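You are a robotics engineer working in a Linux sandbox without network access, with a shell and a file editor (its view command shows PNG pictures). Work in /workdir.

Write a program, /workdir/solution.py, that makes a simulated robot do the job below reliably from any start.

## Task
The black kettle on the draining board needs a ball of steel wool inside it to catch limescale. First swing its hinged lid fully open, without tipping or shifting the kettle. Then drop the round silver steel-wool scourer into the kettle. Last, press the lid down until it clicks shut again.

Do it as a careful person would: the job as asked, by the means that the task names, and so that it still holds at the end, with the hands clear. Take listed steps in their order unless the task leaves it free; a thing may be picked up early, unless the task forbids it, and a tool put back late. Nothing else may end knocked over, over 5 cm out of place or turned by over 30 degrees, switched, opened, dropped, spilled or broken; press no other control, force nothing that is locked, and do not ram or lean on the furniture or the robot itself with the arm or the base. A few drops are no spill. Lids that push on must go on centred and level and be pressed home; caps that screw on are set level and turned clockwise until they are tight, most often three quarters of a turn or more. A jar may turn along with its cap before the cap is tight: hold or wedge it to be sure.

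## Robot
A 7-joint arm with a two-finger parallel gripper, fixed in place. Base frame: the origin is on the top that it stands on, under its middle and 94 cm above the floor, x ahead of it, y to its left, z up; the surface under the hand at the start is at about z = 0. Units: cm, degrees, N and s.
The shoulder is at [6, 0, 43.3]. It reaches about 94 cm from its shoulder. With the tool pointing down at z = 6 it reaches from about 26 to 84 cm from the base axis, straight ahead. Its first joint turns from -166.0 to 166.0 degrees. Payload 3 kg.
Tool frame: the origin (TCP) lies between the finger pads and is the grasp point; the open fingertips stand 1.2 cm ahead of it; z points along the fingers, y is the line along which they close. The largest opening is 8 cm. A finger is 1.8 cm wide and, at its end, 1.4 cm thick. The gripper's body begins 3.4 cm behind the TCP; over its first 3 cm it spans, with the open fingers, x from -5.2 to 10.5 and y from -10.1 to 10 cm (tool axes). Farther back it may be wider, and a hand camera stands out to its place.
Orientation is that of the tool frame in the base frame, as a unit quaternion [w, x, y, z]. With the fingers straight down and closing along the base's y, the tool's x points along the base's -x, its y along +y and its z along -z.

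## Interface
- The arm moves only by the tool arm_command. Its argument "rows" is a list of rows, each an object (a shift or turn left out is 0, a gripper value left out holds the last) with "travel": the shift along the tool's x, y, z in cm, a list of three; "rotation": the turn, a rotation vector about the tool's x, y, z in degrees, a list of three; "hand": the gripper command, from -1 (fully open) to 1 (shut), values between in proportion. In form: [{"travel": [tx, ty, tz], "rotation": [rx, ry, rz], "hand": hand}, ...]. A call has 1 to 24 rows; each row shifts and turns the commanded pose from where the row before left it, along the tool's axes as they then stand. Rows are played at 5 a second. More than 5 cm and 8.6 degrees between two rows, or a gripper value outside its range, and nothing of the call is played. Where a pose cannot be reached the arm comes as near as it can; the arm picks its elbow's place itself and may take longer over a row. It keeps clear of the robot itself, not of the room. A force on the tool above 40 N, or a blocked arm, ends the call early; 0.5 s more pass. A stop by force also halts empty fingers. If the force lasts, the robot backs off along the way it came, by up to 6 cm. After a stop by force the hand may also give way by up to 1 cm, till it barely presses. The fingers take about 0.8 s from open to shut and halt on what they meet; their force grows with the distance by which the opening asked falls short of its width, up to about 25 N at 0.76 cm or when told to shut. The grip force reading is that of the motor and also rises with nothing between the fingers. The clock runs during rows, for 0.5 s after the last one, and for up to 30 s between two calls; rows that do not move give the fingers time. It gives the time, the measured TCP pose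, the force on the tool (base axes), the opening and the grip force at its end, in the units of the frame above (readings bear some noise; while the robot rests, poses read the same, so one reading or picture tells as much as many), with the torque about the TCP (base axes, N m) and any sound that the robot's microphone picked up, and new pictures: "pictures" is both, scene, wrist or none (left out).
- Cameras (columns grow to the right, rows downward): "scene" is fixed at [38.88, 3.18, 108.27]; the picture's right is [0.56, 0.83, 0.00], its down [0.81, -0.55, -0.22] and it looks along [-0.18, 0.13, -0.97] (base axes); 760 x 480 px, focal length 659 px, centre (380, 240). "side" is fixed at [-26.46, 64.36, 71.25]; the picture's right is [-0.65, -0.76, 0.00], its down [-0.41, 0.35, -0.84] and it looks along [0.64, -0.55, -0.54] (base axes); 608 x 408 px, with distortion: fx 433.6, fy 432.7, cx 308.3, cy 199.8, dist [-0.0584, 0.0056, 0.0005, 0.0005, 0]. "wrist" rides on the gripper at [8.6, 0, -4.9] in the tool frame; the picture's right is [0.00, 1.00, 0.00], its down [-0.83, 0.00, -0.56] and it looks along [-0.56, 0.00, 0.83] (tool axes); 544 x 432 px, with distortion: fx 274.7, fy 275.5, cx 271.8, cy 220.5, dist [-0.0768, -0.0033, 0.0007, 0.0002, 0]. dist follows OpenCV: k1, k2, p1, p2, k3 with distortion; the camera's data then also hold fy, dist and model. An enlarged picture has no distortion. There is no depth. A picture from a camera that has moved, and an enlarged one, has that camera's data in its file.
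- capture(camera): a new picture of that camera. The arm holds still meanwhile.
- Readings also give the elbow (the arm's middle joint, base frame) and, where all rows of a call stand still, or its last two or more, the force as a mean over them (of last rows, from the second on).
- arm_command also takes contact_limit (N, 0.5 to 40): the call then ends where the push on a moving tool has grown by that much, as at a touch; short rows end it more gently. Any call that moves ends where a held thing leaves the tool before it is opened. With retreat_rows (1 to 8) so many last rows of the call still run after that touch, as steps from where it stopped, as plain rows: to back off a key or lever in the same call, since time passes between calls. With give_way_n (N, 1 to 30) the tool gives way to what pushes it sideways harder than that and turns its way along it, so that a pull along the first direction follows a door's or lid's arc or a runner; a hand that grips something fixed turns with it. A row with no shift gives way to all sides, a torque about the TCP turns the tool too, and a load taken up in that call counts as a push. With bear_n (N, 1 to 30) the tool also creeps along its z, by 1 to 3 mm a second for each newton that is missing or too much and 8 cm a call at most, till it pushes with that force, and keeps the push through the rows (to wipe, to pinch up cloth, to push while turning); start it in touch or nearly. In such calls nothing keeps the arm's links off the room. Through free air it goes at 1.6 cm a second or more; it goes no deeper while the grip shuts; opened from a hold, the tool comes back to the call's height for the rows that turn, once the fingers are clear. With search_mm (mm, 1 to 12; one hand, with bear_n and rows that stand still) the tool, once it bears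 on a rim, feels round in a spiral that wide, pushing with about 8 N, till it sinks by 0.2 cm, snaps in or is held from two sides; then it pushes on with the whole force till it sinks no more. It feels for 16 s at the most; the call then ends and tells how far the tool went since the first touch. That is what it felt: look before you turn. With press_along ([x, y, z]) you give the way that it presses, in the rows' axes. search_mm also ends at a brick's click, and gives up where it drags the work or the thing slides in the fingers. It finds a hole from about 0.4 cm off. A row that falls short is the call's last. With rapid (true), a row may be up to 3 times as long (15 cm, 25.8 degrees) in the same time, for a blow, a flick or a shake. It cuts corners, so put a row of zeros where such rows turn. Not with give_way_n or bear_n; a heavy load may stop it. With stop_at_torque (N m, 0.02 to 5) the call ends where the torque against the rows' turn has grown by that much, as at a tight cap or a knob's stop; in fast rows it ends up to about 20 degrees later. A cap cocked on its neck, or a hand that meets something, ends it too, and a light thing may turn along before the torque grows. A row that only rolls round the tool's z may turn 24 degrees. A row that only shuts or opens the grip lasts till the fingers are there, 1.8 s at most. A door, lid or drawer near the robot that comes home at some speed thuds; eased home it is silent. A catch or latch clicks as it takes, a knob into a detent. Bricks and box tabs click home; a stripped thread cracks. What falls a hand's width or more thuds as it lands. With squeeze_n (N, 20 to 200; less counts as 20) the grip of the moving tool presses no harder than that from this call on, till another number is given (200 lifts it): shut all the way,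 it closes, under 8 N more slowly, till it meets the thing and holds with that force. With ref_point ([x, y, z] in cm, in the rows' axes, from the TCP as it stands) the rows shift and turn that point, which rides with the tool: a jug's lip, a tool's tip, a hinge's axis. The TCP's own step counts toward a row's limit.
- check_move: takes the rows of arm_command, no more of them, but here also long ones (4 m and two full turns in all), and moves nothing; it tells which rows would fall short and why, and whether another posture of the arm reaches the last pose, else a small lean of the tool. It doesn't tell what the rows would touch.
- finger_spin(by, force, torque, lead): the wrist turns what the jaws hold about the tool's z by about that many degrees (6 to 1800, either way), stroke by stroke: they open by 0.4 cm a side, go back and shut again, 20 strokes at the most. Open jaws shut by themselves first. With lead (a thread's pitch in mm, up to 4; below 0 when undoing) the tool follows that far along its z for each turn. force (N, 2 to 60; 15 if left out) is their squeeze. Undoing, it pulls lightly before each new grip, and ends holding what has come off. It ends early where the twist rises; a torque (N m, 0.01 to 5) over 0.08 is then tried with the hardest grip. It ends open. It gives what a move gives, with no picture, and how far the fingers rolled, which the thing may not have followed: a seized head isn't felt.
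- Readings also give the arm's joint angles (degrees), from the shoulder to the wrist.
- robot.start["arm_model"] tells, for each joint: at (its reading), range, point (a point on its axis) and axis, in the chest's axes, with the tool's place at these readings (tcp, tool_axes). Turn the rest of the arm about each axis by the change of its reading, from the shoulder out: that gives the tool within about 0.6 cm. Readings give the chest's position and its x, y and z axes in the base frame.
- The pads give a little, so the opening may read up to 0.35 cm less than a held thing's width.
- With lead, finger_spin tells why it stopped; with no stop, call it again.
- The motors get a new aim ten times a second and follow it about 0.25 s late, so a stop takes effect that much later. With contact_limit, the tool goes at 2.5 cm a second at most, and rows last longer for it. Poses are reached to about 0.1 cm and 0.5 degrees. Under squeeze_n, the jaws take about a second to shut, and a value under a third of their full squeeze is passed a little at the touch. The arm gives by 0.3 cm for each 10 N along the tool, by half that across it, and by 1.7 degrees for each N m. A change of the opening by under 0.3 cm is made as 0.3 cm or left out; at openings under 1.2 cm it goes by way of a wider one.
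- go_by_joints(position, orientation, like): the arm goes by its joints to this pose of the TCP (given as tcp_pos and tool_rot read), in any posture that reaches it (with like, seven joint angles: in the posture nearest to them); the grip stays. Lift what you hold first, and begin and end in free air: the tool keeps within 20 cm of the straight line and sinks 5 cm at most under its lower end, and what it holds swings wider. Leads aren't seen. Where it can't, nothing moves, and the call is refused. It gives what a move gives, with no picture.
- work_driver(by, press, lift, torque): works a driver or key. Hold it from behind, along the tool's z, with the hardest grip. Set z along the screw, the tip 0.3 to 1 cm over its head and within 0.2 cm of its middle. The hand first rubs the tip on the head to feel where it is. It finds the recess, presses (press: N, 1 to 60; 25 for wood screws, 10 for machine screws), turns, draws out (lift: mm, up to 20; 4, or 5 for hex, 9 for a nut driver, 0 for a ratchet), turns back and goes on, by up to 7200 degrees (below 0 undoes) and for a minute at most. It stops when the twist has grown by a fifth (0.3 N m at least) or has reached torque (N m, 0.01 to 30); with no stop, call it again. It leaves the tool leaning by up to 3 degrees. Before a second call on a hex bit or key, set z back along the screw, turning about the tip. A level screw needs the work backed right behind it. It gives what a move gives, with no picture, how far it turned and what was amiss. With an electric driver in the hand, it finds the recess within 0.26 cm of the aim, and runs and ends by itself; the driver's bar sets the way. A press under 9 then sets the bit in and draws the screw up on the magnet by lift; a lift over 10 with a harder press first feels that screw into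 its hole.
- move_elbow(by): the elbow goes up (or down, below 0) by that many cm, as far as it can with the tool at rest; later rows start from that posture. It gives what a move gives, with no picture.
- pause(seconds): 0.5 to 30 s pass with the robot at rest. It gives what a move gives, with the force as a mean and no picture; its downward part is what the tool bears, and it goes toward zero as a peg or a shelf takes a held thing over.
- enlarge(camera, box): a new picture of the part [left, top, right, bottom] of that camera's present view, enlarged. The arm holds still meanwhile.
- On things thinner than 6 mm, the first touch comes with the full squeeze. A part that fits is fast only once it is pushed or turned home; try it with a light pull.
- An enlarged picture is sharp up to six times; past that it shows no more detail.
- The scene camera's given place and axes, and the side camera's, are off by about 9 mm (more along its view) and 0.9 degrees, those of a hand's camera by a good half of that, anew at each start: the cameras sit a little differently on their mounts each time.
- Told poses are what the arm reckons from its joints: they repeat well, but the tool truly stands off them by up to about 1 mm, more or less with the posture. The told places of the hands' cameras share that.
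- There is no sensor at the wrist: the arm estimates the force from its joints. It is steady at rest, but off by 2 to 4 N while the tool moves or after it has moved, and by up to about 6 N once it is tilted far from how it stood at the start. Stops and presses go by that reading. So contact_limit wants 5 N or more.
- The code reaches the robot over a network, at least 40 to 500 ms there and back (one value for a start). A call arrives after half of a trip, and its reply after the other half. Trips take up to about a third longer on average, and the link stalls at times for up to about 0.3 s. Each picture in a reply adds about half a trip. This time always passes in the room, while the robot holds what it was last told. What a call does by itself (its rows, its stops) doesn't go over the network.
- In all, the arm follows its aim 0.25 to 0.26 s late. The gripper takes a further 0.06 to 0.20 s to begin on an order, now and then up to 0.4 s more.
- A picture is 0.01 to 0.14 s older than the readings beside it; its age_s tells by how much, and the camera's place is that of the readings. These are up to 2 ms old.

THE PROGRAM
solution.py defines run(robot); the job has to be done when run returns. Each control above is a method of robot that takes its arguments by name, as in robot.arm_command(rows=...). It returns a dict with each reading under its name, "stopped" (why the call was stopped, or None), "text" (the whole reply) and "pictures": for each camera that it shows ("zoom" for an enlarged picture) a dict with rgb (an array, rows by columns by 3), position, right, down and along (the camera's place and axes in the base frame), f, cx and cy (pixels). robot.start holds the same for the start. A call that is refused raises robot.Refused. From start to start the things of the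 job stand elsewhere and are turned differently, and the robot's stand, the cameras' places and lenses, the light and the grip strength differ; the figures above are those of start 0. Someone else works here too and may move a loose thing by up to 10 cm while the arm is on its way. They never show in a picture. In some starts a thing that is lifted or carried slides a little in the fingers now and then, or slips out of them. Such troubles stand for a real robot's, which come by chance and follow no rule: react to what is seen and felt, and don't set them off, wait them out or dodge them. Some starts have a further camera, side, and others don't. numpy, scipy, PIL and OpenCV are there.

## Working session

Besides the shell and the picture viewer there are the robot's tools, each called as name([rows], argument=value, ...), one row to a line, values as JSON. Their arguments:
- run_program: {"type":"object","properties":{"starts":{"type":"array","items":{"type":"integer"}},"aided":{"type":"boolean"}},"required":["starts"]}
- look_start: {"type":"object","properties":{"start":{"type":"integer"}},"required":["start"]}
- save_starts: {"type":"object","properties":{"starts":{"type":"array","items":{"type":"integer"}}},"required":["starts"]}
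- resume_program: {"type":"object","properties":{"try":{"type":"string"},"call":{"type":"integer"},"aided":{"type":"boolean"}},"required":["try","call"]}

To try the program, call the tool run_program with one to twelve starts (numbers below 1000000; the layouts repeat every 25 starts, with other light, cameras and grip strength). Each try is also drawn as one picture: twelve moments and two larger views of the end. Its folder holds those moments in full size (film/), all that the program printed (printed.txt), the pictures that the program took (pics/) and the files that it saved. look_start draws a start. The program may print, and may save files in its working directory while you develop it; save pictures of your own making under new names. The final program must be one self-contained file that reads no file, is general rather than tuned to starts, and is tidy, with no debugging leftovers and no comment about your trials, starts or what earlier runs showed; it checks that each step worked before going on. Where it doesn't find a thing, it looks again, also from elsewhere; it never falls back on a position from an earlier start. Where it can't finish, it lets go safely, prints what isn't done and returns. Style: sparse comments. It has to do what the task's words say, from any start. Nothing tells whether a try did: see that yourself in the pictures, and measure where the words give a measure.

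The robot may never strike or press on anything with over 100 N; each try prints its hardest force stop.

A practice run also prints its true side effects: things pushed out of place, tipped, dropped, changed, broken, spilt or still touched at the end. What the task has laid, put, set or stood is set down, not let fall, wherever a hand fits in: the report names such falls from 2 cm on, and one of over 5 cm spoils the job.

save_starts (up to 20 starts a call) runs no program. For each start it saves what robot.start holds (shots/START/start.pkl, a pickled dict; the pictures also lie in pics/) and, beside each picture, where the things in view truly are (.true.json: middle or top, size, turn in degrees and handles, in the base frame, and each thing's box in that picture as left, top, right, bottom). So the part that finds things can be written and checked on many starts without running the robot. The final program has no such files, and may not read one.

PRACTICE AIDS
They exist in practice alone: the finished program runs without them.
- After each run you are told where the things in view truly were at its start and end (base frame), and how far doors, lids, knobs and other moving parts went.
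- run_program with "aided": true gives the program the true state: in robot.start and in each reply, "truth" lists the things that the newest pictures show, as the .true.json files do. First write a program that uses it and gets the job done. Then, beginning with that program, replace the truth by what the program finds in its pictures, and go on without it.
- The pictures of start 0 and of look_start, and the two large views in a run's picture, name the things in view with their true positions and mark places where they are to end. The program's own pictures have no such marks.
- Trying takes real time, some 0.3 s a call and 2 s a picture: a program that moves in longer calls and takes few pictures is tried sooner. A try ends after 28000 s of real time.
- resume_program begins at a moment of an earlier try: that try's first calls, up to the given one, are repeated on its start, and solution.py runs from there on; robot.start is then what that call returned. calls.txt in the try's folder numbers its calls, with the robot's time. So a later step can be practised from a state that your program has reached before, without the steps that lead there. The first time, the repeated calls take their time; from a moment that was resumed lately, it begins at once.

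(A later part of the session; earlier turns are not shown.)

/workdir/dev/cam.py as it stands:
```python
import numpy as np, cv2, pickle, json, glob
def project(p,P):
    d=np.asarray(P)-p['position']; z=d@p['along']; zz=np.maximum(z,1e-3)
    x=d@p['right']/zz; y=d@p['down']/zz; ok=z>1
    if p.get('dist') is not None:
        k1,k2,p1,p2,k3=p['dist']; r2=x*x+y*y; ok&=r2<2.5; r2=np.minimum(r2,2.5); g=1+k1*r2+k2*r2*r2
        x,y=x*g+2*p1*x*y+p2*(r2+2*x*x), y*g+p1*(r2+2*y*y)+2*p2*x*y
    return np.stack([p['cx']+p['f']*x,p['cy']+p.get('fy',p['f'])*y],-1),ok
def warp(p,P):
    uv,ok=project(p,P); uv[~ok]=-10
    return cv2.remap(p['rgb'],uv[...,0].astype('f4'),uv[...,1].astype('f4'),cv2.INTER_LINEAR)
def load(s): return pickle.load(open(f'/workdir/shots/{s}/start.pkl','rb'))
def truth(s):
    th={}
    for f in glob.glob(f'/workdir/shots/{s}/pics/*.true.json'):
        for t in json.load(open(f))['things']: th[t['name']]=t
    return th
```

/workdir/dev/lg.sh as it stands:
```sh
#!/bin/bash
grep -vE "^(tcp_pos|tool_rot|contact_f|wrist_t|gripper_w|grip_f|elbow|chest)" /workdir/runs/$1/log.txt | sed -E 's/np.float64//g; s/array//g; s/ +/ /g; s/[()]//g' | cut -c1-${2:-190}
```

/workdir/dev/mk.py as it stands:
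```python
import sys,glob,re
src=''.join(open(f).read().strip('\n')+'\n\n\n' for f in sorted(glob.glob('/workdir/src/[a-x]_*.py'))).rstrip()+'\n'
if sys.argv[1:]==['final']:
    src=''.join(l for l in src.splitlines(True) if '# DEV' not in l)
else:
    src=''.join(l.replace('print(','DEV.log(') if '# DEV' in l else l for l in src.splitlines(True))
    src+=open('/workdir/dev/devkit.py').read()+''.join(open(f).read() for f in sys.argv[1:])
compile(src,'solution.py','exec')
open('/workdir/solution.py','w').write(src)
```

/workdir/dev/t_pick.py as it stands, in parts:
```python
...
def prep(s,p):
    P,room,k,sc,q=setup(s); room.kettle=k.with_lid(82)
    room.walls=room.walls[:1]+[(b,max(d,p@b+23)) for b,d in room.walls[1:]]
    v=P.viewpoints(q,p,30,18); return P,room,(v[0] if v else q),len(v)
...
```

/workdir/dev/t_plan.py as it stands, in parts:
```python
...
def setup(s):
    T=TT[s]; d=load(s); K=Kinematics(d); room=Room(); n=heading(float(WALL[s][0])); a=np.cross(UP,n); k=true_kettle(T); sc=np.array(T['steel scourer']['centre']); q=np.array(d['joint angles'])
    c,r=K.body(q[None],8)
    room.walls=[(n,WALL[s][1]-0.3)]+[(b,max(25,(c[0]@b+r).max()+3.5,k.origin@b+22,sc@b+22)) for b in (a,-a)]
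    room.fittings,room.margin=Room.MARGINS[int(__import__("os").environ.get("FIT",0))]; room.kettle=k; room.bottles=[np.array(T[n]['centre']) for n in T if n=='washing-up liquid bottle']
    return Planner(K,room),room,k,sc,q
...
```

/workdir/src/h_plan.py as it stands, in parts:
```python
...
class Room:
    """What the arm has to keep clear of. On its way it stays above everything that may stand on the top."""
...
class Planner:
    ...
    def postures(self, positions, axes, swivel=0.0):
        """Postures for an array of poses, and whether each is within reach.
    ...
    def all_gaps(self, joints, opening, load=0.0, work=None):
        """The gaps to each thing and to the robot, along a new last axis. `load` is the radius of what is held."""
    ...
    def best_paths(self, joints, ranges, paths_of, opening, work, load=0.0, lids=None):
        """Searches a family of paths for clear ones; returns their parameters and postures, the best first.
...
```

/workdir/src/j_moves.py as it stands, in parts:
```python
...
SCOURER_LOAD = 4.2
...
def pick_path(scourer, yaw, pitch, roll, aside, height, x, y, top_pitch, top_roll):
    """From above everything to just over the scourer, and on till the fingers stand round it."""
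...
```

View /workdir/runs/020_start159/film.png

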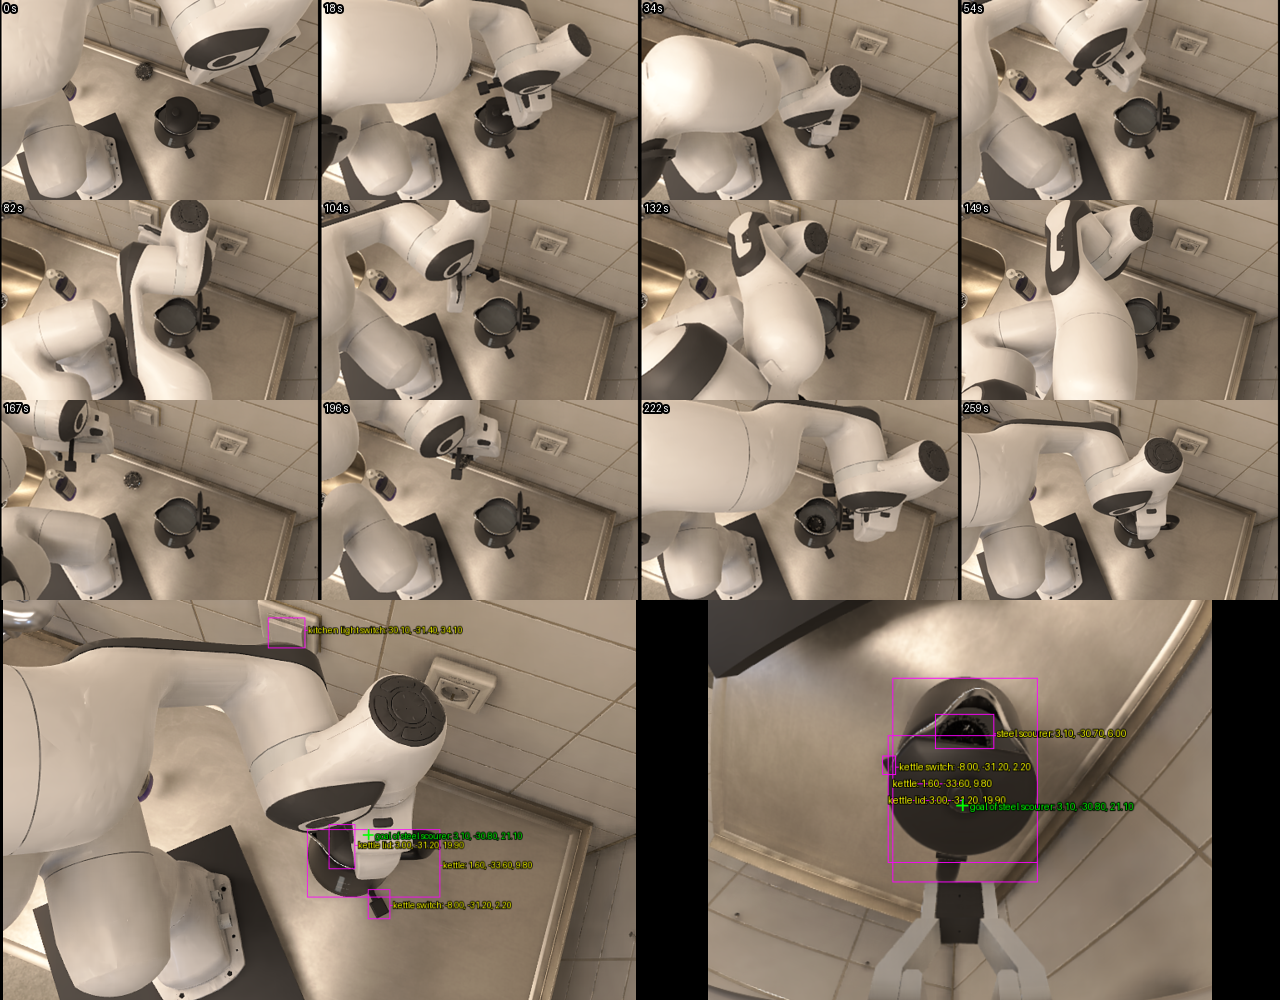

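```bash
cd /workdir; for d in runs/020_*; do echo "$d printed: $(cat $d/printed.txt | wc -c)"; done; head -c 1500 runs/020_start159/calls.txt; grep -il "left the tool" runs/020_*/calls.txt; ls runs/020_start159
```

```text
runs/020_start150 printed: 0
runs/020_start151 printed: 0
runs/020_start152 printed: 0
runs/020_start153 printed: 0
runs/020_start154 printed: 0
runs/020_start155 printed: 0
runs/020_start156 printed: 0
runs/020_start157 printed: 0
runs/020_start158 printed: 0
runs/020_start159 printed: 0
runs/020_start160 printed: 0
1 1.0 s arm_command
2 1.2 s capture
3 2.5 s arm_command
4 2.6 s capture
5 2.9 s capture
6 6.0 s go_by_joints
7 7.4 s go_by_joints
8 7.5 s capture
9 11.3 s go_by_joints
10 11.5 s capture
11 14.3 s go_by_joints
12 14.5 s capture
13 18.2 s go_by_joints
14 19.6 s go_by_joints
15 19.7 s capture
16 22.7 s arm_command
17 27.7 s go_by_joints
18 27.9 s capture
19 30.4 s arm_command
20 30.6 s capture
21 32.7 s arm_command
22 33.8 s arm_command
23 38.4 s arm_command
24 40.3 s arm_command
25 42.5 s arm_command
26 44.1 s go_by_joints
27 44.3 s capture
28 45.6 s arm_command
29 48.5 s go_by_joints
30 50.3 s go_by_joints
31 50.5 s capture
32 53.6 s go_by_joints
33 55.0 s go_by_joints
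34 55.1 s capture
35 75.9 s go_by_joints
36 78.3 s go_by_joints
37 80.5 s go_by_joints
38 81.5 s go_by_joints
39 82.6 s go_by_joints
40 82.7 s capture
41 83.8 s go_by_joints
42 84.8 s go_by_joints
43 85.8 s go_by_joints
44 86.0 s capture
45 86.2 s capture
46 86.4 s capture
47 87.4 s arm_command
48 97.0 s go_by_joints
49 98.7 s go_by_joints
50 98.9 s capture
51 104.0 s go_by_joints
52 105.3 s go_by_joints
53 105.4 s capture
54 125.1 s go_by_joints
55 126.6 s go_by_joints
56 128.5 s go_by_joints
57 130.0 s go_by_joints
58 131.0 s go_by_joints
59 132.0 s go_by_joints
60 132.2 s capture
61 133.3 s go_by_joints
62 134.5 s go_by_joints
63 134.7 s capture
64 136.0 s go_by_joints
65 137.2 s go_by_joints
66 137.4 s capture
67 138.6 s go_by_joints
68 139.7 s go_by_joints
69 139.8 s capture
70 141.0 s go_by_joints
71 142.2calls.txt
film
film.png
pics
printed.txt
solution.py
```

```bash
cd /workdir; sed -n '70,100p' runs/020_start159/calls.txt | tr '\n' ';'; echo; ls runs/020_start159/pics | grep png | tr '\n' ' '; ls runs | grep -E "start(9|109|134|159)$"; cat dev/t_s.py dev/mont.py; for r in $(ls runs | grep -E "^01[3-9]_start(9|109|134)$"); do echo $r; dev/lg.sh $r | grep -E "plan_pick|grasp|left the"; done
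```

```text
70 141.0 s go_by_joints;71 142.2 s go_by_joints;72 143.5 s go_by_joints;73 144.8 s go_by_joints;74 145.9 s go_by_joints;75 147.0 s go_by_joints;76 148.1 s go_by_joints;77 149.1 s go_by_joints;78 149.2 s capture;79 149.4 s capture;80 149.7 s capture;81 150.6 s arm_command;82 152.9 s go_by_joints;83 154.5 s go_by_joints;84 155.9 s go_by_joints;85 156.1 s capture;86 158.0 s go_by_joints;87 159.9 s go_by_joints;88 162.3 s go_by_joints;89 162.4 s capture;90 167.1 s go_by_joints;91 168.9 s go_by_joints;92 170.2 s go_by_joints;93 171.3 s go_by_joints;94 172.3 s go_by_joints;95 172.4 s capture;96 173.6 s go_by_joints;97 174.7 s go_by_joints;98 174.8 s capture;99 176.0 s go_by_joints;100 177.1 s go_by_joints;
000_scene.png 000_side.png 000_wrist.png 002_wrist.png 004_wrist.png 005_scene.png 008_wrist.png 011_wrist.png 013_wrist.png 017_wrist.png 021_wrist.png 023_wrist.png 032_wrist.png 037_wrist.png 041_wrist.png 049_wrist.png 054_scene.png 055_side.png 056_wrist.png 061_wrist.png 065_wrist.png 074_wrist.png 077_wrist.png 080_wrist.png 084_wrist.png 094_scene.png 095_side.png 096_wrist.png 101_wrist.png 106_wrist.png 113_wrist.png 116_wrist.png 120_wrist.png 123_wrist.png 140_wrist.png 146_wrist.png 150_wrist.png 152_wrist.png 161_wrist.png 006_start9
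008_start9
011_start9
012_start109
013_start109
014_start109
015_start109
019_start134
020_start159
from lib import *
d=pickle.load(open(f'/workdir/runs/{sys.argv[1]}/shots.pkl','rb'))
for i,x in enumerate(d['shots']):
    r=x['reading']
    if int(sys.argv[2])<=i<=int(sys.argv[3]): print(i,x['cam'],r['clock'],np.round(r['tcp_pos'],1),np.round(r['joint angles']).astype(int),r['gripper_width'],np.round(r['elbow']))
import sys
from PIL import Image
def mont(files,out,cols,scale=1.0):
    ims=[Image.open(f).convert('RGB') if isinstance(f,str) else Image.fromarray(f) for f in files]
    w=int(max(i.width for i in ims)*scale);h=int(max(i.height for i in ims)*scale)
    W=Image.new('RGB',(w*cols,h*((len(ims)+cols-1)//cols)))
    for k,i in enumerate(ims): W.paste(i.resize((int(i.width*scale),int(i.height*scale)),Image.LANCZOS),(w*(k%cols),h*(k//cols)))
    W.save(out)
if __name__=='__main__': mont(sys.argv[4:],sys.argv[1],int(sys.argv[2]),float(sys.argv[3]))
013_start109
plan plan_pick [-39.2 -19.9 5.9 -0.7 36.4 -8.8 -8.3 5.9 -1.6] [ -4. -81. -67. 158. -74. 77. 16.] 1.6 1.5, 1.2
plan plan_pick [-42.9 -18.8 4. -0.7 35.4 -11.5 -11.7 -0.3 15.3] [ -8. -77. -70. 161. -92. 74. 26.] 1.5 1.5, 1.2
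plan plan_pick [-36.2 -20.7 -14. -0.7 34.7 -2.4 -0.2 -11. -22.3] [-17. -62. -75. 165. -17. 46. -37.] 1.2 1.5, 1.2
grasp 4.42 [ 26.98 -28.6 2.87] [ 77. -54. -151. 155. -4. -28. -48.]
 STOP/HEARD the held thing left the tool; the commanded pose is now the measured one thud [22.66, -25.07, 38.83] [1.8, -1.4, -0.2] 0.0
plan plan_pick [-55.5 -3.2 3.7 0. 32.9 -10.6 -2.5 17.9 -7.5] [ -9. -55. -60. 159. -40. 79. 24.] 2.7 1.5, 1.2
plan plan_pick [-54.1 -0.3 -0.9 -0.5 31.7 1.2 5.4 6. 1.9] [ 6. -50. -52. 166. -40. 64. 46.] 2.5 1.5, 1.2
grasp 4.58 [ 27.08 -23.61 2.07] [ 70. -52. -144. 146. -112. 29. 83.]
014_start109
015_start109
plan plan_pick [-35.9 -21.2 -14. -0.8 34.6 2.4 4.6 3.5 -25. ] [-11. -52. -64. 166. -4. 48. -28.] 1.4 1.5, 1.2
grasp 4.85 [ 26.81 -28.44 2.8 ] [ 74. -55. -148. 156. 2. -28. -55.] [ 75. -55. -149. 155. 0. -28. -53.]
 STOP/HEARD the held thing left the tool; the commanded pose is now the measured one None [3.31, -30.29, 39.63] [-0.2, -0.5, 0.5] 0.0
019_start134
plan plan_pick [-36.6 -20.1 -14. -0.7 32.8 5. 6.9 5.4 -25. ] [-11. -42. -56. 168. 11. 42. -34.] 1.2 1.5, 1.2
grasp 5.05 [ 26.9 -28.47 2.88] [ 69. -58. -141. 155. 17. -28. -69.] [ 70. -58. -141. 154. 18. -28. -69.]
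 STOP/HEARD stopped in row 6: the held thing left the tool; the commanded pose is now the measured one None [24.69, -28.37, 7.6] [0.0, 0.0, 0.5] 0.62
plan plan_pick [-64.2 5. -8.4 0.7 30.6 -5.8 -4.5 -0.2 6.6] [-94. -35. 35. 167. 27. 52. -20.] 2.9 1.5, 1.2
grasp 5.18 [ 26.11 -21.82 2.38] [-73. 42. 19. 159. 13. -16. -6.] [-71. 41. 16. 159. 6. -15. -0.]grep: /workdir/runs/014_start109/log.txt: No such file or directory
```

```bash
cd /workdir; p=runs/020_start159/pics; python3 dev/mont.py /tmp/m.png 4 0.55 $p/037_wrist.png $p/041_wrist.png $p/049_wrist.png $p/061_wrist.png $p/065_wrist.png $p/074_wrist.png $p/080_wrist.png $p/084_wrist.png; cat dev/t_pick.py; sed -n 1,60p dev/lib.py
```

```text
import os; os.environ['OMP_NUM_THREADS']='1'; os.environ['OPENBLAS_NUM_THREADS']='1'
from t_plan import *
from multiprocessing import Pool
def cases(n=6):
    out=[]
    for s in STARTS:
        P,room,k,sc,q=setup(s); rng=np.random.default_rng(s); nrm,d=room.walls[0]; got=[sc]
        while len(got)<n+1:
            p=sc+heading(rng.uniform(0,360))*rng.uniform(6,10)
            if not(4.5<d-p@nrm<55) or k.distance(p[None])[0]<5 or box_distance(p+7*UP,*Room.PLATE)<4.5 or any(np.linalg.norm((p-b)[:2])<8 for b in room.bottles): continue
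            got.append(p)
        out+=[(s,p) for p in got]
    return out
def prep(s,p):
    P,room,k,sc,q=setup(s); room.kettle=k.with_lid(82)
    room.walls=room.walls[:1]+[(b,max(d,p@b+23)) for b,d in room.walls[1:]]
    v=P.viewpoints(q,p,30,18); return P,room,(v[0] if v else q),len(v)
def one(c):
    s,p=c; P,room,q,nv=prep(s,p); t=time.time()
    for tier,f in enumerate(Room.MARGINS):
        room.fittings,room.margin=f; plans=plan_pick(P,q,p)
        for x,post in plans[:5]:
            if P.route(q,post[0],8) is not None:
                g=[e[3] for e in P.leaders if np.allclose(e[1][:-1],x)][0]; return s,p,tier,g,x,nv,time.time()-t
    return s,p,-1,max(e[3] for e in P.leaders),None,nv,time.time()-t
if __name__=='__main__':
    C=cases()
    if sys.argv[1:]: C=[c for c in pickle.load(open('/tmp/hard.pkl','rb'))]
    R=Pool(2).map(one,C,1); hard=[]
    for s,p,tier,g,x,nv,t in R:
        if tier or g<1.6 or not nv or sys.argv[1:]:
            P,room,k,sc,q=setup(s); hard.append((s,p))
            print(s,p[:2].round(1),'wall',round(room.walls[0][1]-p@room.walls[0][0],1),'r',round(np.hypot(p[0]-6,p[1])),'plate',box_distance(p+7*UP,*Room.PLATE).round(),'kettle',k.distance(p[None])[0].round(),'bottle',[round(np.linalg.norm((p-b)[:2])) for b in room.bottles],'| tier',tier,round(g,1),'views',nv,'' if x is None else x.round().astype(int))
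    print(len(R),'fails',sum(r[2]<0 for r in R),'time',np.mean([r[-1] for r in R]).round(1))
    if not sys.argv[1:]: pickle.dump(hard,open('/tmp/hard.pkl','wb'))
import sys,glob; sys.path.insert(0,'/workdir/dev')
from cam import load,truth,pickle; from mont import mont
for f in sorted(glob.glob('/workdir/src/[a-x]_*.py')): exec(compile(open(f).read(),f,'exec'))
STARTS=[s for s in range(25) if s!=12]
WALL={**{s:(-45,45) for s in (0,2,3,4,5,7,11,14,18,10,15,24,9)},6:(45,45),**{s:(0,45) for s in (1,8,13,16,19)},**{s:(0,40) for s in (17,20,23)},21:(-90,45),22:(-90,45)}
def start_views(s,cams=('scene','wrist','side')):
    d=load(s); K=Kinematics(d); c,r=K.body(np.array([d['joint angles']]),8)
    return [View(d['pictures'][k],(c[0],r) if k!='wrist' else (c[0][:8],r[:8]),k=='wrist') for k in cams]
RUNS=sorted(glob.glob('/workdir/runs/00[89]_*/shots.pkl'))
def load_run(f):
    d=pickle.load(open(f,'rb')); s=int(f.split('start')[1].split('/')[0]); K=Kinematics(d['start']); out=[]
    def mk(cam,pic,rd,tag):
        c,r=K.body(np.array([rd['joint angles']]),rd['gripper_width']); n=8 if cam=='wrist' else len(r)
        v=View(pic,(c[0,:n],r[:n]),cam=='wrist'); v.tag=tag; v.cam=cam; v.reading=rd; return v
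    out=[mk(k,p,d['start'],'start') for k,p in d['start']['pictures'].items()]
    out+=[mk(x['cam'],x['pic'],x['reading'],x['tag']) for x in d['shots']]
    T=dict(truth(s%25)); T.update(d['shots'][-1]['truth'])
    return s,out,T,K
def true_kettle(T):
    L=T['kettle lid']; c=np.array(L['centre']); v=(np.array(L['pivot'])-c)+(np.array(T['kettle']['handles'][0])-np.array(L['handles'][0]))
    c=c-0.3*unit(v*[1,1,0]); return Kettle(c[0],c[1],float(bearing(v)))
def shots(run):
    d=pickle.load(open(f'/workdir/runs/{run}/shots.pkl','rb')); K=Kinematics(d['start']); out=[]
    mount=d['shots'][-1]['mount']
    for i,x in enumerate(d['shots']):
        rd=x['reading']; c,r=K.body(np.array([rd['joint angles']]),rd['gripper_width']); n=8 if x['cam']=='wrist' else len(r)
        v=View(x['pic'],(c[0,:n],r[:n]),x['cam']=='wrist').remount(mount); v.i=i; v.run=run; v.cam=x['cam']; v.reading=rd; v.T=x['truth']; v.mount=mount; v.load=x['load']; v.known=x['kettle']
        if x['load']:
            p,a=pose_of(rd); v.hide(p+np.outer([-2,0,2],a[:,0]),np.full(3,2.0))
        out.append(v)
    return out
def draw_fit(v,k,size=450,span=17):
    pts,nor,shown=k.outline(v); e,o,good,seen=edges_near(v,pts,nor,2.5); P=v.project(pts)
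    c=v.project(k.place([2,0,19])); r=v.f*span/np.linalg.norm(v.position-k.place([0,0,19])); Z=size/(2*r)
    M=np.array([[Z,0,size/2-Z*c[0]],[0,Z,size/2-Z*c[1]]]); g=(255*(v.rgb/255.)**0.6).astype(np.uint8); im=cv2.warpAffine(g,M,(size,size),flags=cv2.INTER_CUBIC)
    for p,q,gd,sn,sh,oo in zip(P,e,good,seen,shown,o):
        if sh and sn:
            ok=gd and abs((p-q)@oo)<1.2
            cv2.circle(im,tuple(int(t) for t in M@np.r_[p,1]),2,(0,255,0) if ok else (255,255,0) if gd else (255,0,0),-1)
    cv2.putText(im,f'{v.run} {v.i}',(5,15),0,0.5,(0,0,255)); return im
def true_kettle(T):
    if 'kettle lid' in T and T['kettle lid'].get('now',0)<5:
        L=T['kettle lid']; c=np.array(L['centre']); v=(np.array(L['pivot'])-c)+(np.array(T['kettle']['handles'][0])-np.array(L['handles'][0]))
        c=c-0.3*unit(v*[1,1,0]); return Kettle(c[0],c[1],float(bearing(v)))
    yaw=float(T['kettle']['yaw']); p=np.array(T['kettle lid']['pivot'])-6.15*heading(yaw)
    return Kettle(p[0],p[1],yaw,max(0.0,float(T['kettle lid'].get('now',0))))
```

View /tmp/m.png

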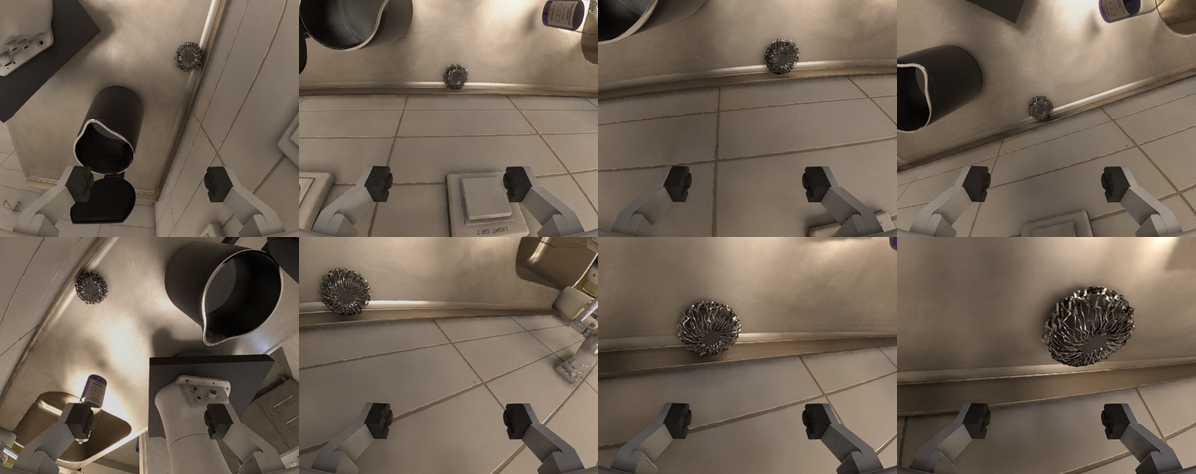

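```bash
cd /workdir/dev; cat t_plan.py | head -30; cat > t_roll.py <<'E'
from t_pick import *
def pp(planner,joints,scourer,R,tolr=6):
    def paths_of(*values):
        usual = np.array([0, 0, 0, 0, 30, 0, 0, 0, 0])
        tolerance = np.array([np.inf, 18, tolr, 0.5, 8, 10, 10, 15, 15])
        return pick_path(scourer, *values), (((np.transpose(values) - usual) / tolerance) ** 2).sum(1)
    ranges = [(-180, 180), (-45, 45), (-R, R), (-0.9, 0.9), (30, 38), (-12, 12), (-12, 12), (-25, 25), (-25, 25)]
    return planner.best_paths(joints, ranges, paths_of, 8.0, "scourer", SCOURER_LOAD)
np.set_printoptions(suppress=True,linewidth=200)
P,room,k,sc,q=setup(9); P,room,q,nv=prep(9,sc); print(sc,room.walls)
for R in (14,8,4):
  for f in Room.MARGINS[:2]:
    room.fittings,room.margin=f; pp(P,q,sc,R)
    for e in P.leaders[:2]:
        g=np.array([P.all_gaps(j,8.0,work='scourer') for j in e.postures])
        print(R,f,round(e.cost,1),round(e.gap,2),e.values.round(1),e.postures[-1].round(),'| per step',g.min(1).round(1),g.argmin(1))
E
python3 t_roll.py
```

```text
from lib import *
import time
TT={s:truth(s) for s in STARTS}
for f in RUNS:
    d=pickle.load(open(f,'rb')); s=int(f.split('start')[1].split('/')[0]); TT[s%25].update(d['shots'][-1]['truth'])
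def setup(s):
    T=TT[s]; d=load(s); K=Kinematics(d); room=Room(); n=heading(float(WALL[s][0])); a=np.cross(UP,n); k=true_kettle(T); sc=np.array(T['steel scourer']['centre']); q=np.array(d['joint angles'])
    c,r=K.body(q[None],8)
    room.walls=[(n,WALL[s][1]-0.3)]+[(b,max(25,(c[0]@b+r).max()+3.5,k.origin@b+22,sc@b+22)) for b in (a,-a)]
    room.fittings,room.margin=Room.MARGINS[int(__import__("os").environ.get("FIT",0))]; room.kettle=k; room.bottles=[np.array(T[n]['centre']) for n in T if n=='washing-up liquid bottle']
    return Planner(K,room),room,k,sc,q
if __name__=='__main__':
  for s in ([int(a) for a in sys.argv[1:]] or STARTS):
    P,room,k,sc,q=setup(s); t=time.time(); o=[]
    def step(name,plans,fmt,load=0):
        global q
        for i,(x,posts) in enumerate(plans):
            post=posts[0]
            g=[e[3] for e in P.leaders if np.allclose(e[1][:-1],x)][0]
            r=P.route(q,post,8,load)
            if r is not None: o.append(f'{name} r{len(r)} {fmt(x)} g{g:.1f} q5 {post[4]:.0f} d{abs(np.diff(posts,axis=0)).max():.0f}'+(f' #{i}' if i else '')); q=post; return
        o.append(f'{name} FAIL{len(plans)}')
    lean=lambda R:round(float(np.degrees(np.arccos(min(1,-R[2,2])))))
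    step('open',plan_swing(P,q,0,82),lambda g:g.round().astype(int))
    room.kettle=Kettle(*k.state[:3],82); q=q.copy()
    v=P.viewpoints(q,k.place([-1,0,10]),32,0)
    if v:
        q=v[0]; p,R=P.kinematics.forward(q[None])[:2]; o.append(f'top {((p[0]+R[0]@CAMERA_AT-k.origin)@k.axes).round()}')
    else: o.append('top FAIL')
    step('pick',plan_pick(P,q,sc),lambda g:g.round().astype(int))
[ 27.8 -29.1   1.8] [(array([ 0.70710678, -0.70710678, -0.        ]), 44.7), (array([ 0.70710678,  0.70710678, -0.        ]), 25), (array([-0.70710678, -0.70710678,  0.        ]), np.float64(61.79331370776811))]
14 (1.5, 1.2) 22.9 1.34 [-43.2 -20.7   6.4  -0.6  30.7  -6.5  -4.   24.  -20.1 -72.1] [  28.  -87. -131.  150. -149.   61.   59.] | per step [1.3 1.5 1.4 3.3 3.5 1.5] [2 2 8 2 8 2]
14 (1.5, 1.2) 30.3 1.15 [-34.7 -18.2 -11.3  -0.9  33.5  -0.7   1.8  -1.1 -18.5 -41.1] [  82.  -52. -152.  155.    1.  -28.  -49.] | per step [2.  1.8 2.3 2.9 2.6 1.1] [2 2 2 2 2 2]
14 (1.2, 0.9) 20.1 1.36 [-45.4 -16.5   1.2  -0.9  37.6  -8.3  -5.9  19.5  -5.3 -60.1] [  27.  -87. -131.  149. -140.   59.   55.] | per step [1.6 1.6 1.4 2.9 2.9 1.4] [2 2 8 2 2 2]
14 (1.2, 0.9) 21.6 1.21 [-38.7 -16.8   3.6  -0.7  38.   -7.1  -5.6  10.  -24.  -67.8] [  30.  -84. -130.  149. -140.   56.   52.] | per step [1.4 1.5 1.4 2.8 2.8 1.2] [2 2 8 2 2 2]
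8 (1.5, 1.2) 23.8 1.27 [-32.6 -15.9   5.3  -0.9  31.4  -3.9  -2.2   7.5 -24.8 -80.4] [  30.  -84. -130.  149. -140.   57.   46.] | per step [1.3 1.3 1.5 2.8 2.8 1.3] [2 2 8 2 2 2]
8 (1.5, 1.2) 29.0 1.02 [-47.  -12.8  -4.7  -0.9  36.2 -11.1  -5.4   7.   -5.1 -71.1] [  24.  -90. -130.  148. -132.   58.   48.] | per step [4.2 2.8 1.1 3.1 2.3 1. ] [2 8 8 2 2 2]
8 (1.2, 0.9) 20.9 1.05 [-43.3 -16.5   6.8  -0.5  30.6  -7.   -5.   13.6   0.1 -60.8] [  49.  -66. -133.  147. -138.   48.   77.] | per step [1.5 1.1 1.4 2.6 2.6 1.1] [2 8 8 2 2 2]
8 (1.2, 0.9) 24.6 0.99 [-41.8 -12.5   7.8  -0.9  32.3   1.4   3.8  16.3  -7.2 -64.6] [  35.  -83. -128.  149. -137.   64.   58.] | per step [1.  1.1 1.1 2.2 2.2 1. ] [2 2 8 2 2 2]
4 (1.5, 1.2) 19.9 1.35 [-47.3 -19.6   2.1  -0.6  32.8  -8.6  -7.   11.5 -18.2 -80.1] [  30.  -85. -131.  149. -145.   57.   62.] | per step [1.8 1.8 1.4 3.2 3.2 1.4] [2 2 8 2 2 2]
4 (1.5, 1.2) 23.0 1.2 [-46.1 -18.9   0.9  -0.5  34.7 -11.1 -10.5   2.6  -0.6 -84.4] [  30.  -85. -131.  148. -143.   55.   60.] | per step [1.7 1.5 1.2 3.  3.  1.2] [2 8 8 2 2 2]
4 (1.2, 0.9) 19.6 1.17 [-40.9 -17.    2.4  -0.7  32.9  -8.4  -6.4  16.7   0.7 -66.6] [  29.  -86. -131.  149. -140.   57.   52.] | per step [1.5 1.5 1.4 2.7 2.8 1.2] [2 2 8 2 2 2]
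4 (1.2, 0.9) 19.9 1.27 [-42.5 -15.6   0.8  -0.9  36.7  -7.5  -7.2   2.9 -15.2 -78.4] [  29.  -86. -130.  148. -138.   57.   52.] | per step [1.3 1.4 1.3 2.7 2.8 1.3] [2 2 8 2 2 2]
```

```bash
cd /workdir/dev; cp ../solution.py /tmp/final_020.py; python3 mk.py
```

```text
(no output)
```

run_program(starts=[159], aided=true)

```text
start 159: the program ran to its end; ended at 438 s after 245 calls; force stops 0; side effects: none; picture: runs/021_start159/film.png
truly, at the start (base frame, cm): kettle lid middle [3.0, -31.3, 19.9], turned to -0.0 degrees (shut 0.0, open 82.0); steel scourer middle [27.8, -29.1, 1.8], turned 1.0 degrees; kettle middle [1.6, -33.7, 9.8], turned -118.0 degrees; kitchen light switch middle [30.1, -31.4, 34.1], turned to 5.0 degrees (shut -5.0, open 5.0)
truly, at the end (base frame, cm): kettle lid middle [3.1, -31.2, 19.9], turned to -0.0 degrees (shut 0.0, open 82.0); steel scourer middle [1.7, -29.4, 5.9], turned 100.0 degrees; kettle middle [1.8, -33.6, 9.8], turned -118.0 degrees; kitchen light switch middle [30.1, -31.4, 34.1], turned to 5.0 degrees (shut -5.0, open 5.0); kettle switch middle [-7.9, -31.3, 2.2], turned to 0.0 degrees (shut 0.0, open 14.0); washing-up liquid bottle flip lid middle [29.9, -1.9, 20.6], turned to 176.0 degrees (shut 0.0, open 185.0); washing-up liquid bottle cap middle [31.7, 0.3, 20.3], turned -39.0 degrees
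truly, parts that move: kettle lid turns from 0 (shut) to 82 (open) degrees: -0 at the start, -0 to 82 on the way, -0 at the end; kitchen light switch turns from -5 (shut) to 5 (open) degrees: 5 at the start, 5 to 5 on the way, 5 at the end; kettle switch turns from 0 (shut) to 14 (open) degrees: -0 at the start, -0 to -0 on the way, 0 at the end; washing-up liquid bottle flip lid turns from 0 (shut) to 185 (open) degrees: 176 at the start, 176 to 176 on the way, 176 at the end; tap spout turns from -75 (shut) to 75 (open) degrees: -27.8 at the start, -27.8 to -27.8 on the way, -27.8 at the end
```

```bash
cd /workdir; dev/lg.sh 021_start159 | sed -n '/== dropping/,/inside/p' | grep -v "^limits\|^bottles"
```

```text
== dropping the scourer in 43.1
search scourer [[ 27.7, -29.2, 0. ], [31.5, 0. , 0. ], [-48.8, 4.5, 0. ]]
scourer [ 27.93 -29.39 1.8 ] 0.58 0.127 [27.8, -29.1, 1.8] #10
scourer [ 27.98 -29.39 1.8 ] 0.6 0.119 [27.8, -29.1, 1.8] #11
scourer [ 27.97 -29.38 1.8 ] 0.58 0.119 [27.8, -29.1, 1.8] #11
plan plan_pick [-46. -16.5 -0.3 -0.8 35.8 -7.2 -6.7 4.7 -12.1] [ -3. -81. -71. 155. -61. 75. 17.] 1.0 1.2, 0.9
 HOP OFF 1.9 [-2.6, -75.0, -82.6, 161.1, -74.4, 62.8, 21.8] [ -2. -78. -83. 161. -76. 66. 23.]
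scourer [ 27.91 -29.31 1.8 ] 0.6 0.129 [27.8, -29.1, 1.8] #12
 REFUSED [ -0. -75. -90. 163. -84. 60. 27.] it found no way there; nothing moved
search scourer [[ 28.5, -29.2, 0. ], [36.7, 2.3, 0. ]]
scourer [ 27.96 -29.25 1.8 ] 0.57 0.121 [27.8, -29.1, 1.8] #16
scourer [ 28. -29.33 1.8 ] 0.6 0.134 [27.8, -29.1, 1.8] #17
scourer [ 27.99 -29.29 1.8 ] 0.57 0.121 [27.8, -29.1, 1.8] #17
plan plan_pick [-55.1 -15.4 -4.7 -0.8 36.5 -10.1 -7.8 2.9 -7. ] [ -8. -83. -70. 156. -63. 75. 22.] 0.9 1.2, 0.9
 HOP OFF 2.1 [-9.2, -79.0, -69.9, 155.8, -61.1, 72.1, 20.6] [ -8. -83. -70. 156. -63. 75. 22.]
 HOP OFF 1.7 [-9.3, -76.9, -75.1, 159.5, -67.1, 66.6, 23.4] [ -8. -80. -76. 159. -69. 69. 24.]
 HOP OFF 1.8 [-7.2, -76.6, -81.7, 161.8, -75.4, 63.7, 27.5] [ -7. -80. -82. 162. -77. 66. 28.]
scourer [ 27.88 -29.29 1.8 ] 0.6 0.13 [27.8, -29.1, 1.8] #18
 REFUSED [ -5. -76. -89. 163. -85. 61. 32.] it found no way there; nothing moved
search scourer [[ 28.5, -29.2, 0. ], [36. , 2.3, 0. ]]
 NO ROUTE [ -9. -79. -70. 156. -61. 72. 21.] [-67. -46. -2. 170. 3. 57. 55.]
scourer [ 28.09 -29.38 1.8 ] 0.53 0.123 [27.8, -29.1, 1.8] #22
scourer [ 27.89 -29.16 1.8 ] 0.6 0.158 [27.8, -29.1, 1.8] #23
scourer [ 28.05 -29.27 1.8 ] 0.55 0.123 [27.8, -29.1, 1.8] #23
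plan plan_pick [-44.2 -15.4 -1.3 -0.8 38. -11.6 -8.4 13.9 -13.3] [ 1. -81. -69. 144. -54. 90. 12.] 0.9 0.2, 0.6
 HOP OFF 2.4 [-1.9, -78.1, -79.0, 154.9, -65.7, 75.8, 15.5] [ -1. -82. -79. 154. -68. 80. 17.]
scourer [ 27.86 -29.27 1.8 ] 0.59 0.124 [27.8, -29.1, 1.8] #24
 HOP OFF 2.6 [1.7, -75.8, -93.3, 160.1, -84.1, 64.7, 23.3] [ 1. -80. -93. 160. -86. 69. 24.]
scourer [ 27.9 -29.28 1.8 ] 0.6 0.136 [27.8, -29.1, 1.8] #25
 HOP OFF 2.3 [6.1, -73.6, -101.6, 160.8, -95.1, 58.6, 29.6] [ 5. -78. -102. 161. -96. 63. 29.]
 HOP OFF 2.1 [11.3, -75.9, -109.8, 159.9, -107.2, 57.7, 36.1] [ 10. -79. -110. 160. -108. 61. 35.]
scourer [ 27.88 -29.23 1.8 ] 0.59 0.143 [27.8, -29.1, 1.8] #26
 HOP OFF 1.6 [17.5, -77.2, -117.4, 158.0, -118.8, 56.1, 43.8] [ 16. -80. -117. 158. -120. 58. 43.]
scourer [ 29.33 -27.88 1.8 ] -0.11 0.016 [31.0, -24.6, 1.8] #27
 HOP OFF 1.5 [19.0, -75.0, -117.3, 157.7, -118.3, 54.2, 45.2] [ 18. -77. -117. 158. -119. 56. 44.]
 HOP OFF 1.9 [12.7, -72.8, -110.0, 159.6, -106.3, 54.6, 37.0] [ 11. -76. -110. 160. -107. 58. 36.]
 HOP OFF 2.2 [7.1, -69.8, -101.6, 160.6, -93.8, 55.2, 30.1] [ 6. -74. -102. 161. -95. 59. 30.]
 HOP OFF 1.8 [1.9, -72.6, -93.2, 160.2, -82.7, 61.8, 23.1] [ 2. -76. -93. 160. -84. 65. 23.]
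search scourer [[ 32.2, -24. , 0. ], [35.2, 3. , 0. ]]
scourer [ 31.03 -24.75 1.8 ] 0.6 0.13 [31.0, -24.6, 1.8] #31
scourer [ 31.06 -24.69 1.8 ] 0.59 0.117 [31.0, -24.6, 1.8] #32
scourer [ 31.03 -24.7 1.8 ] 0.59 0.12 [31.0, -24.6, 1.8] #32
plan plan_pick [-42.2 -9.4 7.3 -0.7 30.5 -10.9 -7.4 14.9 -11.1] [ 2. -63. -72. 156. -57. 76. 20.] 1.4 1.5, 1.2
 HOP OFF 2.3 [0.9, -59.4, -71.0, 156.8, -55.0, 73.1, 18.1] [ 2. -63. -72. 156. -57. 76. 20.]
 HOP OFF 2.2 [2.7, -55.8, -74.8, 159.8, -59.6, 65.6, 21.6] [ 4. -60. -76. 159. -62. 69. 23.]
 HOP OFF 2.2 [7.3, -54.8, -80.8, 161.6, -67.1, 60.8, 27.2] [ 8. -59. -82. 161. -69. 64. 28.]
scourer [ 31.05 -24.79 1.8 ] 0.6 0.126 [31.0, -24.6, 1.8] #33
 HOP OFF 2.2 [12.8, -50.2, -87.0, 162.5, -73.6, 53.4, 33.1] [ 13. -54. -88. 162. -76. 57. 34.]
 REFUSED [ 20. -53. -95. 162. -85. 53. 42.] it found no way there; nothing moved
 HOP OFF 1.9 [12.5, -46.9, -86.5, 162.7, -71.7, 50.4, 32.2] [ 13. -50. -87. 162. -74. 53. 33.]
 HOP OFF 2.1 [6.3, -51.2, -79.8, 161.9, -64.8, 57.5, 25.8] [ 7. -55. -81. 162. -67. 61. 27.]
 HOP OFF 2.1 [1.4, -52.3, -73.5, 160.2, -57.4, 62.6, 20.2] [ 3. -56. -75. 160. -60. 66. 22.]
 HOP OFF 2.1 [-0.8, -56.0, -69.8, 157.2, -52.6, 70.3, 16.1] [ 1. -59. -71. 157. -55. 73. 18.]
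search scourer [[ 31.5, -24.7, 0. ], [32.2, 0. , 0. ], [39. , 4.5, 0. ]]
scourer [ 31.05 -24.65 1.8 ] 0.6 0.132 [31.0, -24.6, 1.8] #37
scourer [ 30.94 -24.79 1.8 ] 0.59 0.116 [31.0, -24.6, 1.8] #38
scourer [ 31.04 -24.69 1.8 ] 0.58 0.12 [31.0, -24.6, 1.8] #38
plan plan_pick [-47.6 -7.6 -6.8 -0.5 37.7 -4.8 -1.8 8.4 -3.6] [ 4. -68. -60. 157. -45. 76. 30.] 1.0 1.2, 0.9
 HOP OFF 2.2 [1.8, -65.1, -58.5, 157.7, -42.4, 73.8, 27.6] [ 4. -68. -60. 157. -45. 76. 30.]
 HOP OFF 1.7 [1.9, -61.9, -63.5, 161.1, -47.2, 66.6, 28.2] [ 3. -65. -65. 161. -49. 69. 30.]
 HOP OFF 2.3 [4.3, -59.2, -70.3, 163.3, -54.1, 60.1, 30.7] [ 6. -63. -72. 163. -57. 63. 33.]
scourer [ 31.01 -24.79 1.8 ] 0.6 0.115 [31.0, -24.6, 1.8] #39
 HOP OFF 1.9 [8.0, -53.6, -78.0, 164.5, -60.3, 51.3, 33.0] [ 9. -57. -79. 164. -63. 54. 35.]
 REFUSED [ 15. -54. -89. 164. -72. 47. 39.] it found no way there; nothing moved
 HOP OFF 2.0 [6.9, -50.2, -76.7, 164.9, -57.6, 48.3, 31.2] [ 8. -54. -78. 164. -60. 51. 33.]
 HOP OFF 2.0 [0.0, -58.9, -61.9, 161.5, -44.7, 64.1, 26.1] [ 2. -62. -64. 161. -47. 67. 28.]
 HOP OFF 2.1 [-0.4, -62.1, -56.9, 158.1, -39.9, 71.6, 25.4] [ 2. -65. -58. 158. -42. 74. 28.]
search scourer [[ 31.5, -24. , 0. ], [36. , 2.3, 0. ]]
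scourer [ 30.97 -24.78 1.8 ] 0.6 0.134 [31.0, -24.6, 1.8] #43
scourer [ 30.82 -24.66 1.8 ] 0.57 0.133 [31.0, -24.6, 1.8] #44
scourer [ 30.92 -24.72 1.8 ] 0.6 0.132 [31.0, -24.6, 1.8] #44
plan plan_pick [-45.5 -8.7 -8.5 -0.9 35.7 -10.8 -8.3 7.5 -1.6] [ -6. -65. -66. 154. -48. 74. 13.] 1.5 1.5, 1.2
 HOP OFF 2.0 [-7.4, -61.8, -64.7, 154.6, -45.8, 71.3, 11.3] [ -6. -65. -66. 154. -48. 74. 13.]
 HOP OFF 2.1 [-3.4, -57.0, -75.1, 161.3, -55.6, 57.3, 16.9] [ -2. -61. -76. 161. -58. 60. 19.]
scourer [ 31.06 -24.73 1.8 ] 0.6 0.129 [31.0, -24.6, 1.8] #45
 HOP OFF 1.9 [1.6, -52.0, -82.2, 163.0, -61.1, 48.8, 20.8] [ 2. -55. -83. 163. -64. 51. 22.]
 REFUSED [ 9. -52. -92. 163. -72. 45. 29.] it found no way there; nothing moved
 HOP OFF 1.7 [1.0, -49.0, -81.4, 163.3, -58.7, 46.3, 19.3] [ 2. -52. -82. 163. -61. 49. 21.]
 HOP OFF 2.1 [-4.8, -53.5, -73.7, 161.8, -52.7, 54.4, 14.9] [ -3. -57. -75. 161. -56. 57. 17.]
 HOP OFF 1.9 [-9.1, -58.7, -63.5, 154.9, -43.4, 69.1, 9.4] [ -7. -62. -65. 155. -46. 71. 11.]
search scourer [[ 31.5, -24.7, 0. ], [36. , 2.3, 0. ]]
scourer [ 31.01 -24.69 1.8 ] 0.6 0.123 [31.0, -24.6, 1.8] #49
scourer [ 30.92 -24.68 1.8 ] 0.57 0.139 [31.0, -24.6, 1.8] #50
scourer [ 30.99 -24.66 1.8 ] 0.56 0.124 [31.0, -24.6, 1.8] #50
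plan plan_pick [-43.8 -9.6 11.1 -0.7 30. 3.4 11.9 21.9 -25. ] [-19. -28. -11. 167. 15. 50. 6.] 1.4 1.5, 1.2
scourer [ 31.06 -24.8 1.8 ] 0.6 0.114 [31.0, -24.6, 1.8] #51
scourer [ 30.97 -24.75 1.8 ] 0.6 0.134 [31.0, -24.6, 1.8] #52
scourer [ 30.88 -24.62 1.8 ] 0.59 0.127 [31.0, -24.6, 1.8] #53
scourer [ 30.9 -24.73 1.8 ] 0.59 0.141 [31.0, -24.6, 1.8] #54
grasp 5.11 [ 30.47 -24.23 2.54] [-15. 47. -20. 156. -2. -28. 19.] [-15. 47. -19. 156. -1. -27. 19.]
plan plan_drop [180. 2.1 -4.3 26.4] [ -97. -41. 5. 164. 0. 60. -156.] 3.4 1.5, 1.2
 HOP OFF 1.7 [-93.2, -41.0, 0.8, 164.6, -2.8, 60.0, -152.8] [ -97. -41. 5. 164. 0. 60. -156.]
in place [ 0.01 -0.03 -0.13 -0.37] [0.88] err [ 0.04 -0.01] -0.3 lid 81.8 #55
 STOP/HEARD None thud [3.33, -30.36, 26.48] [-0.1, 1.0, -0.3] 8.0
in place [ 0.03 0.04 0.08 -0.44] [0.85] err [-0.01 0.01] -0.2 lid 81.8 #56
inside 0.6 0.168 [1.7, -29.4, 5.9] #56
```

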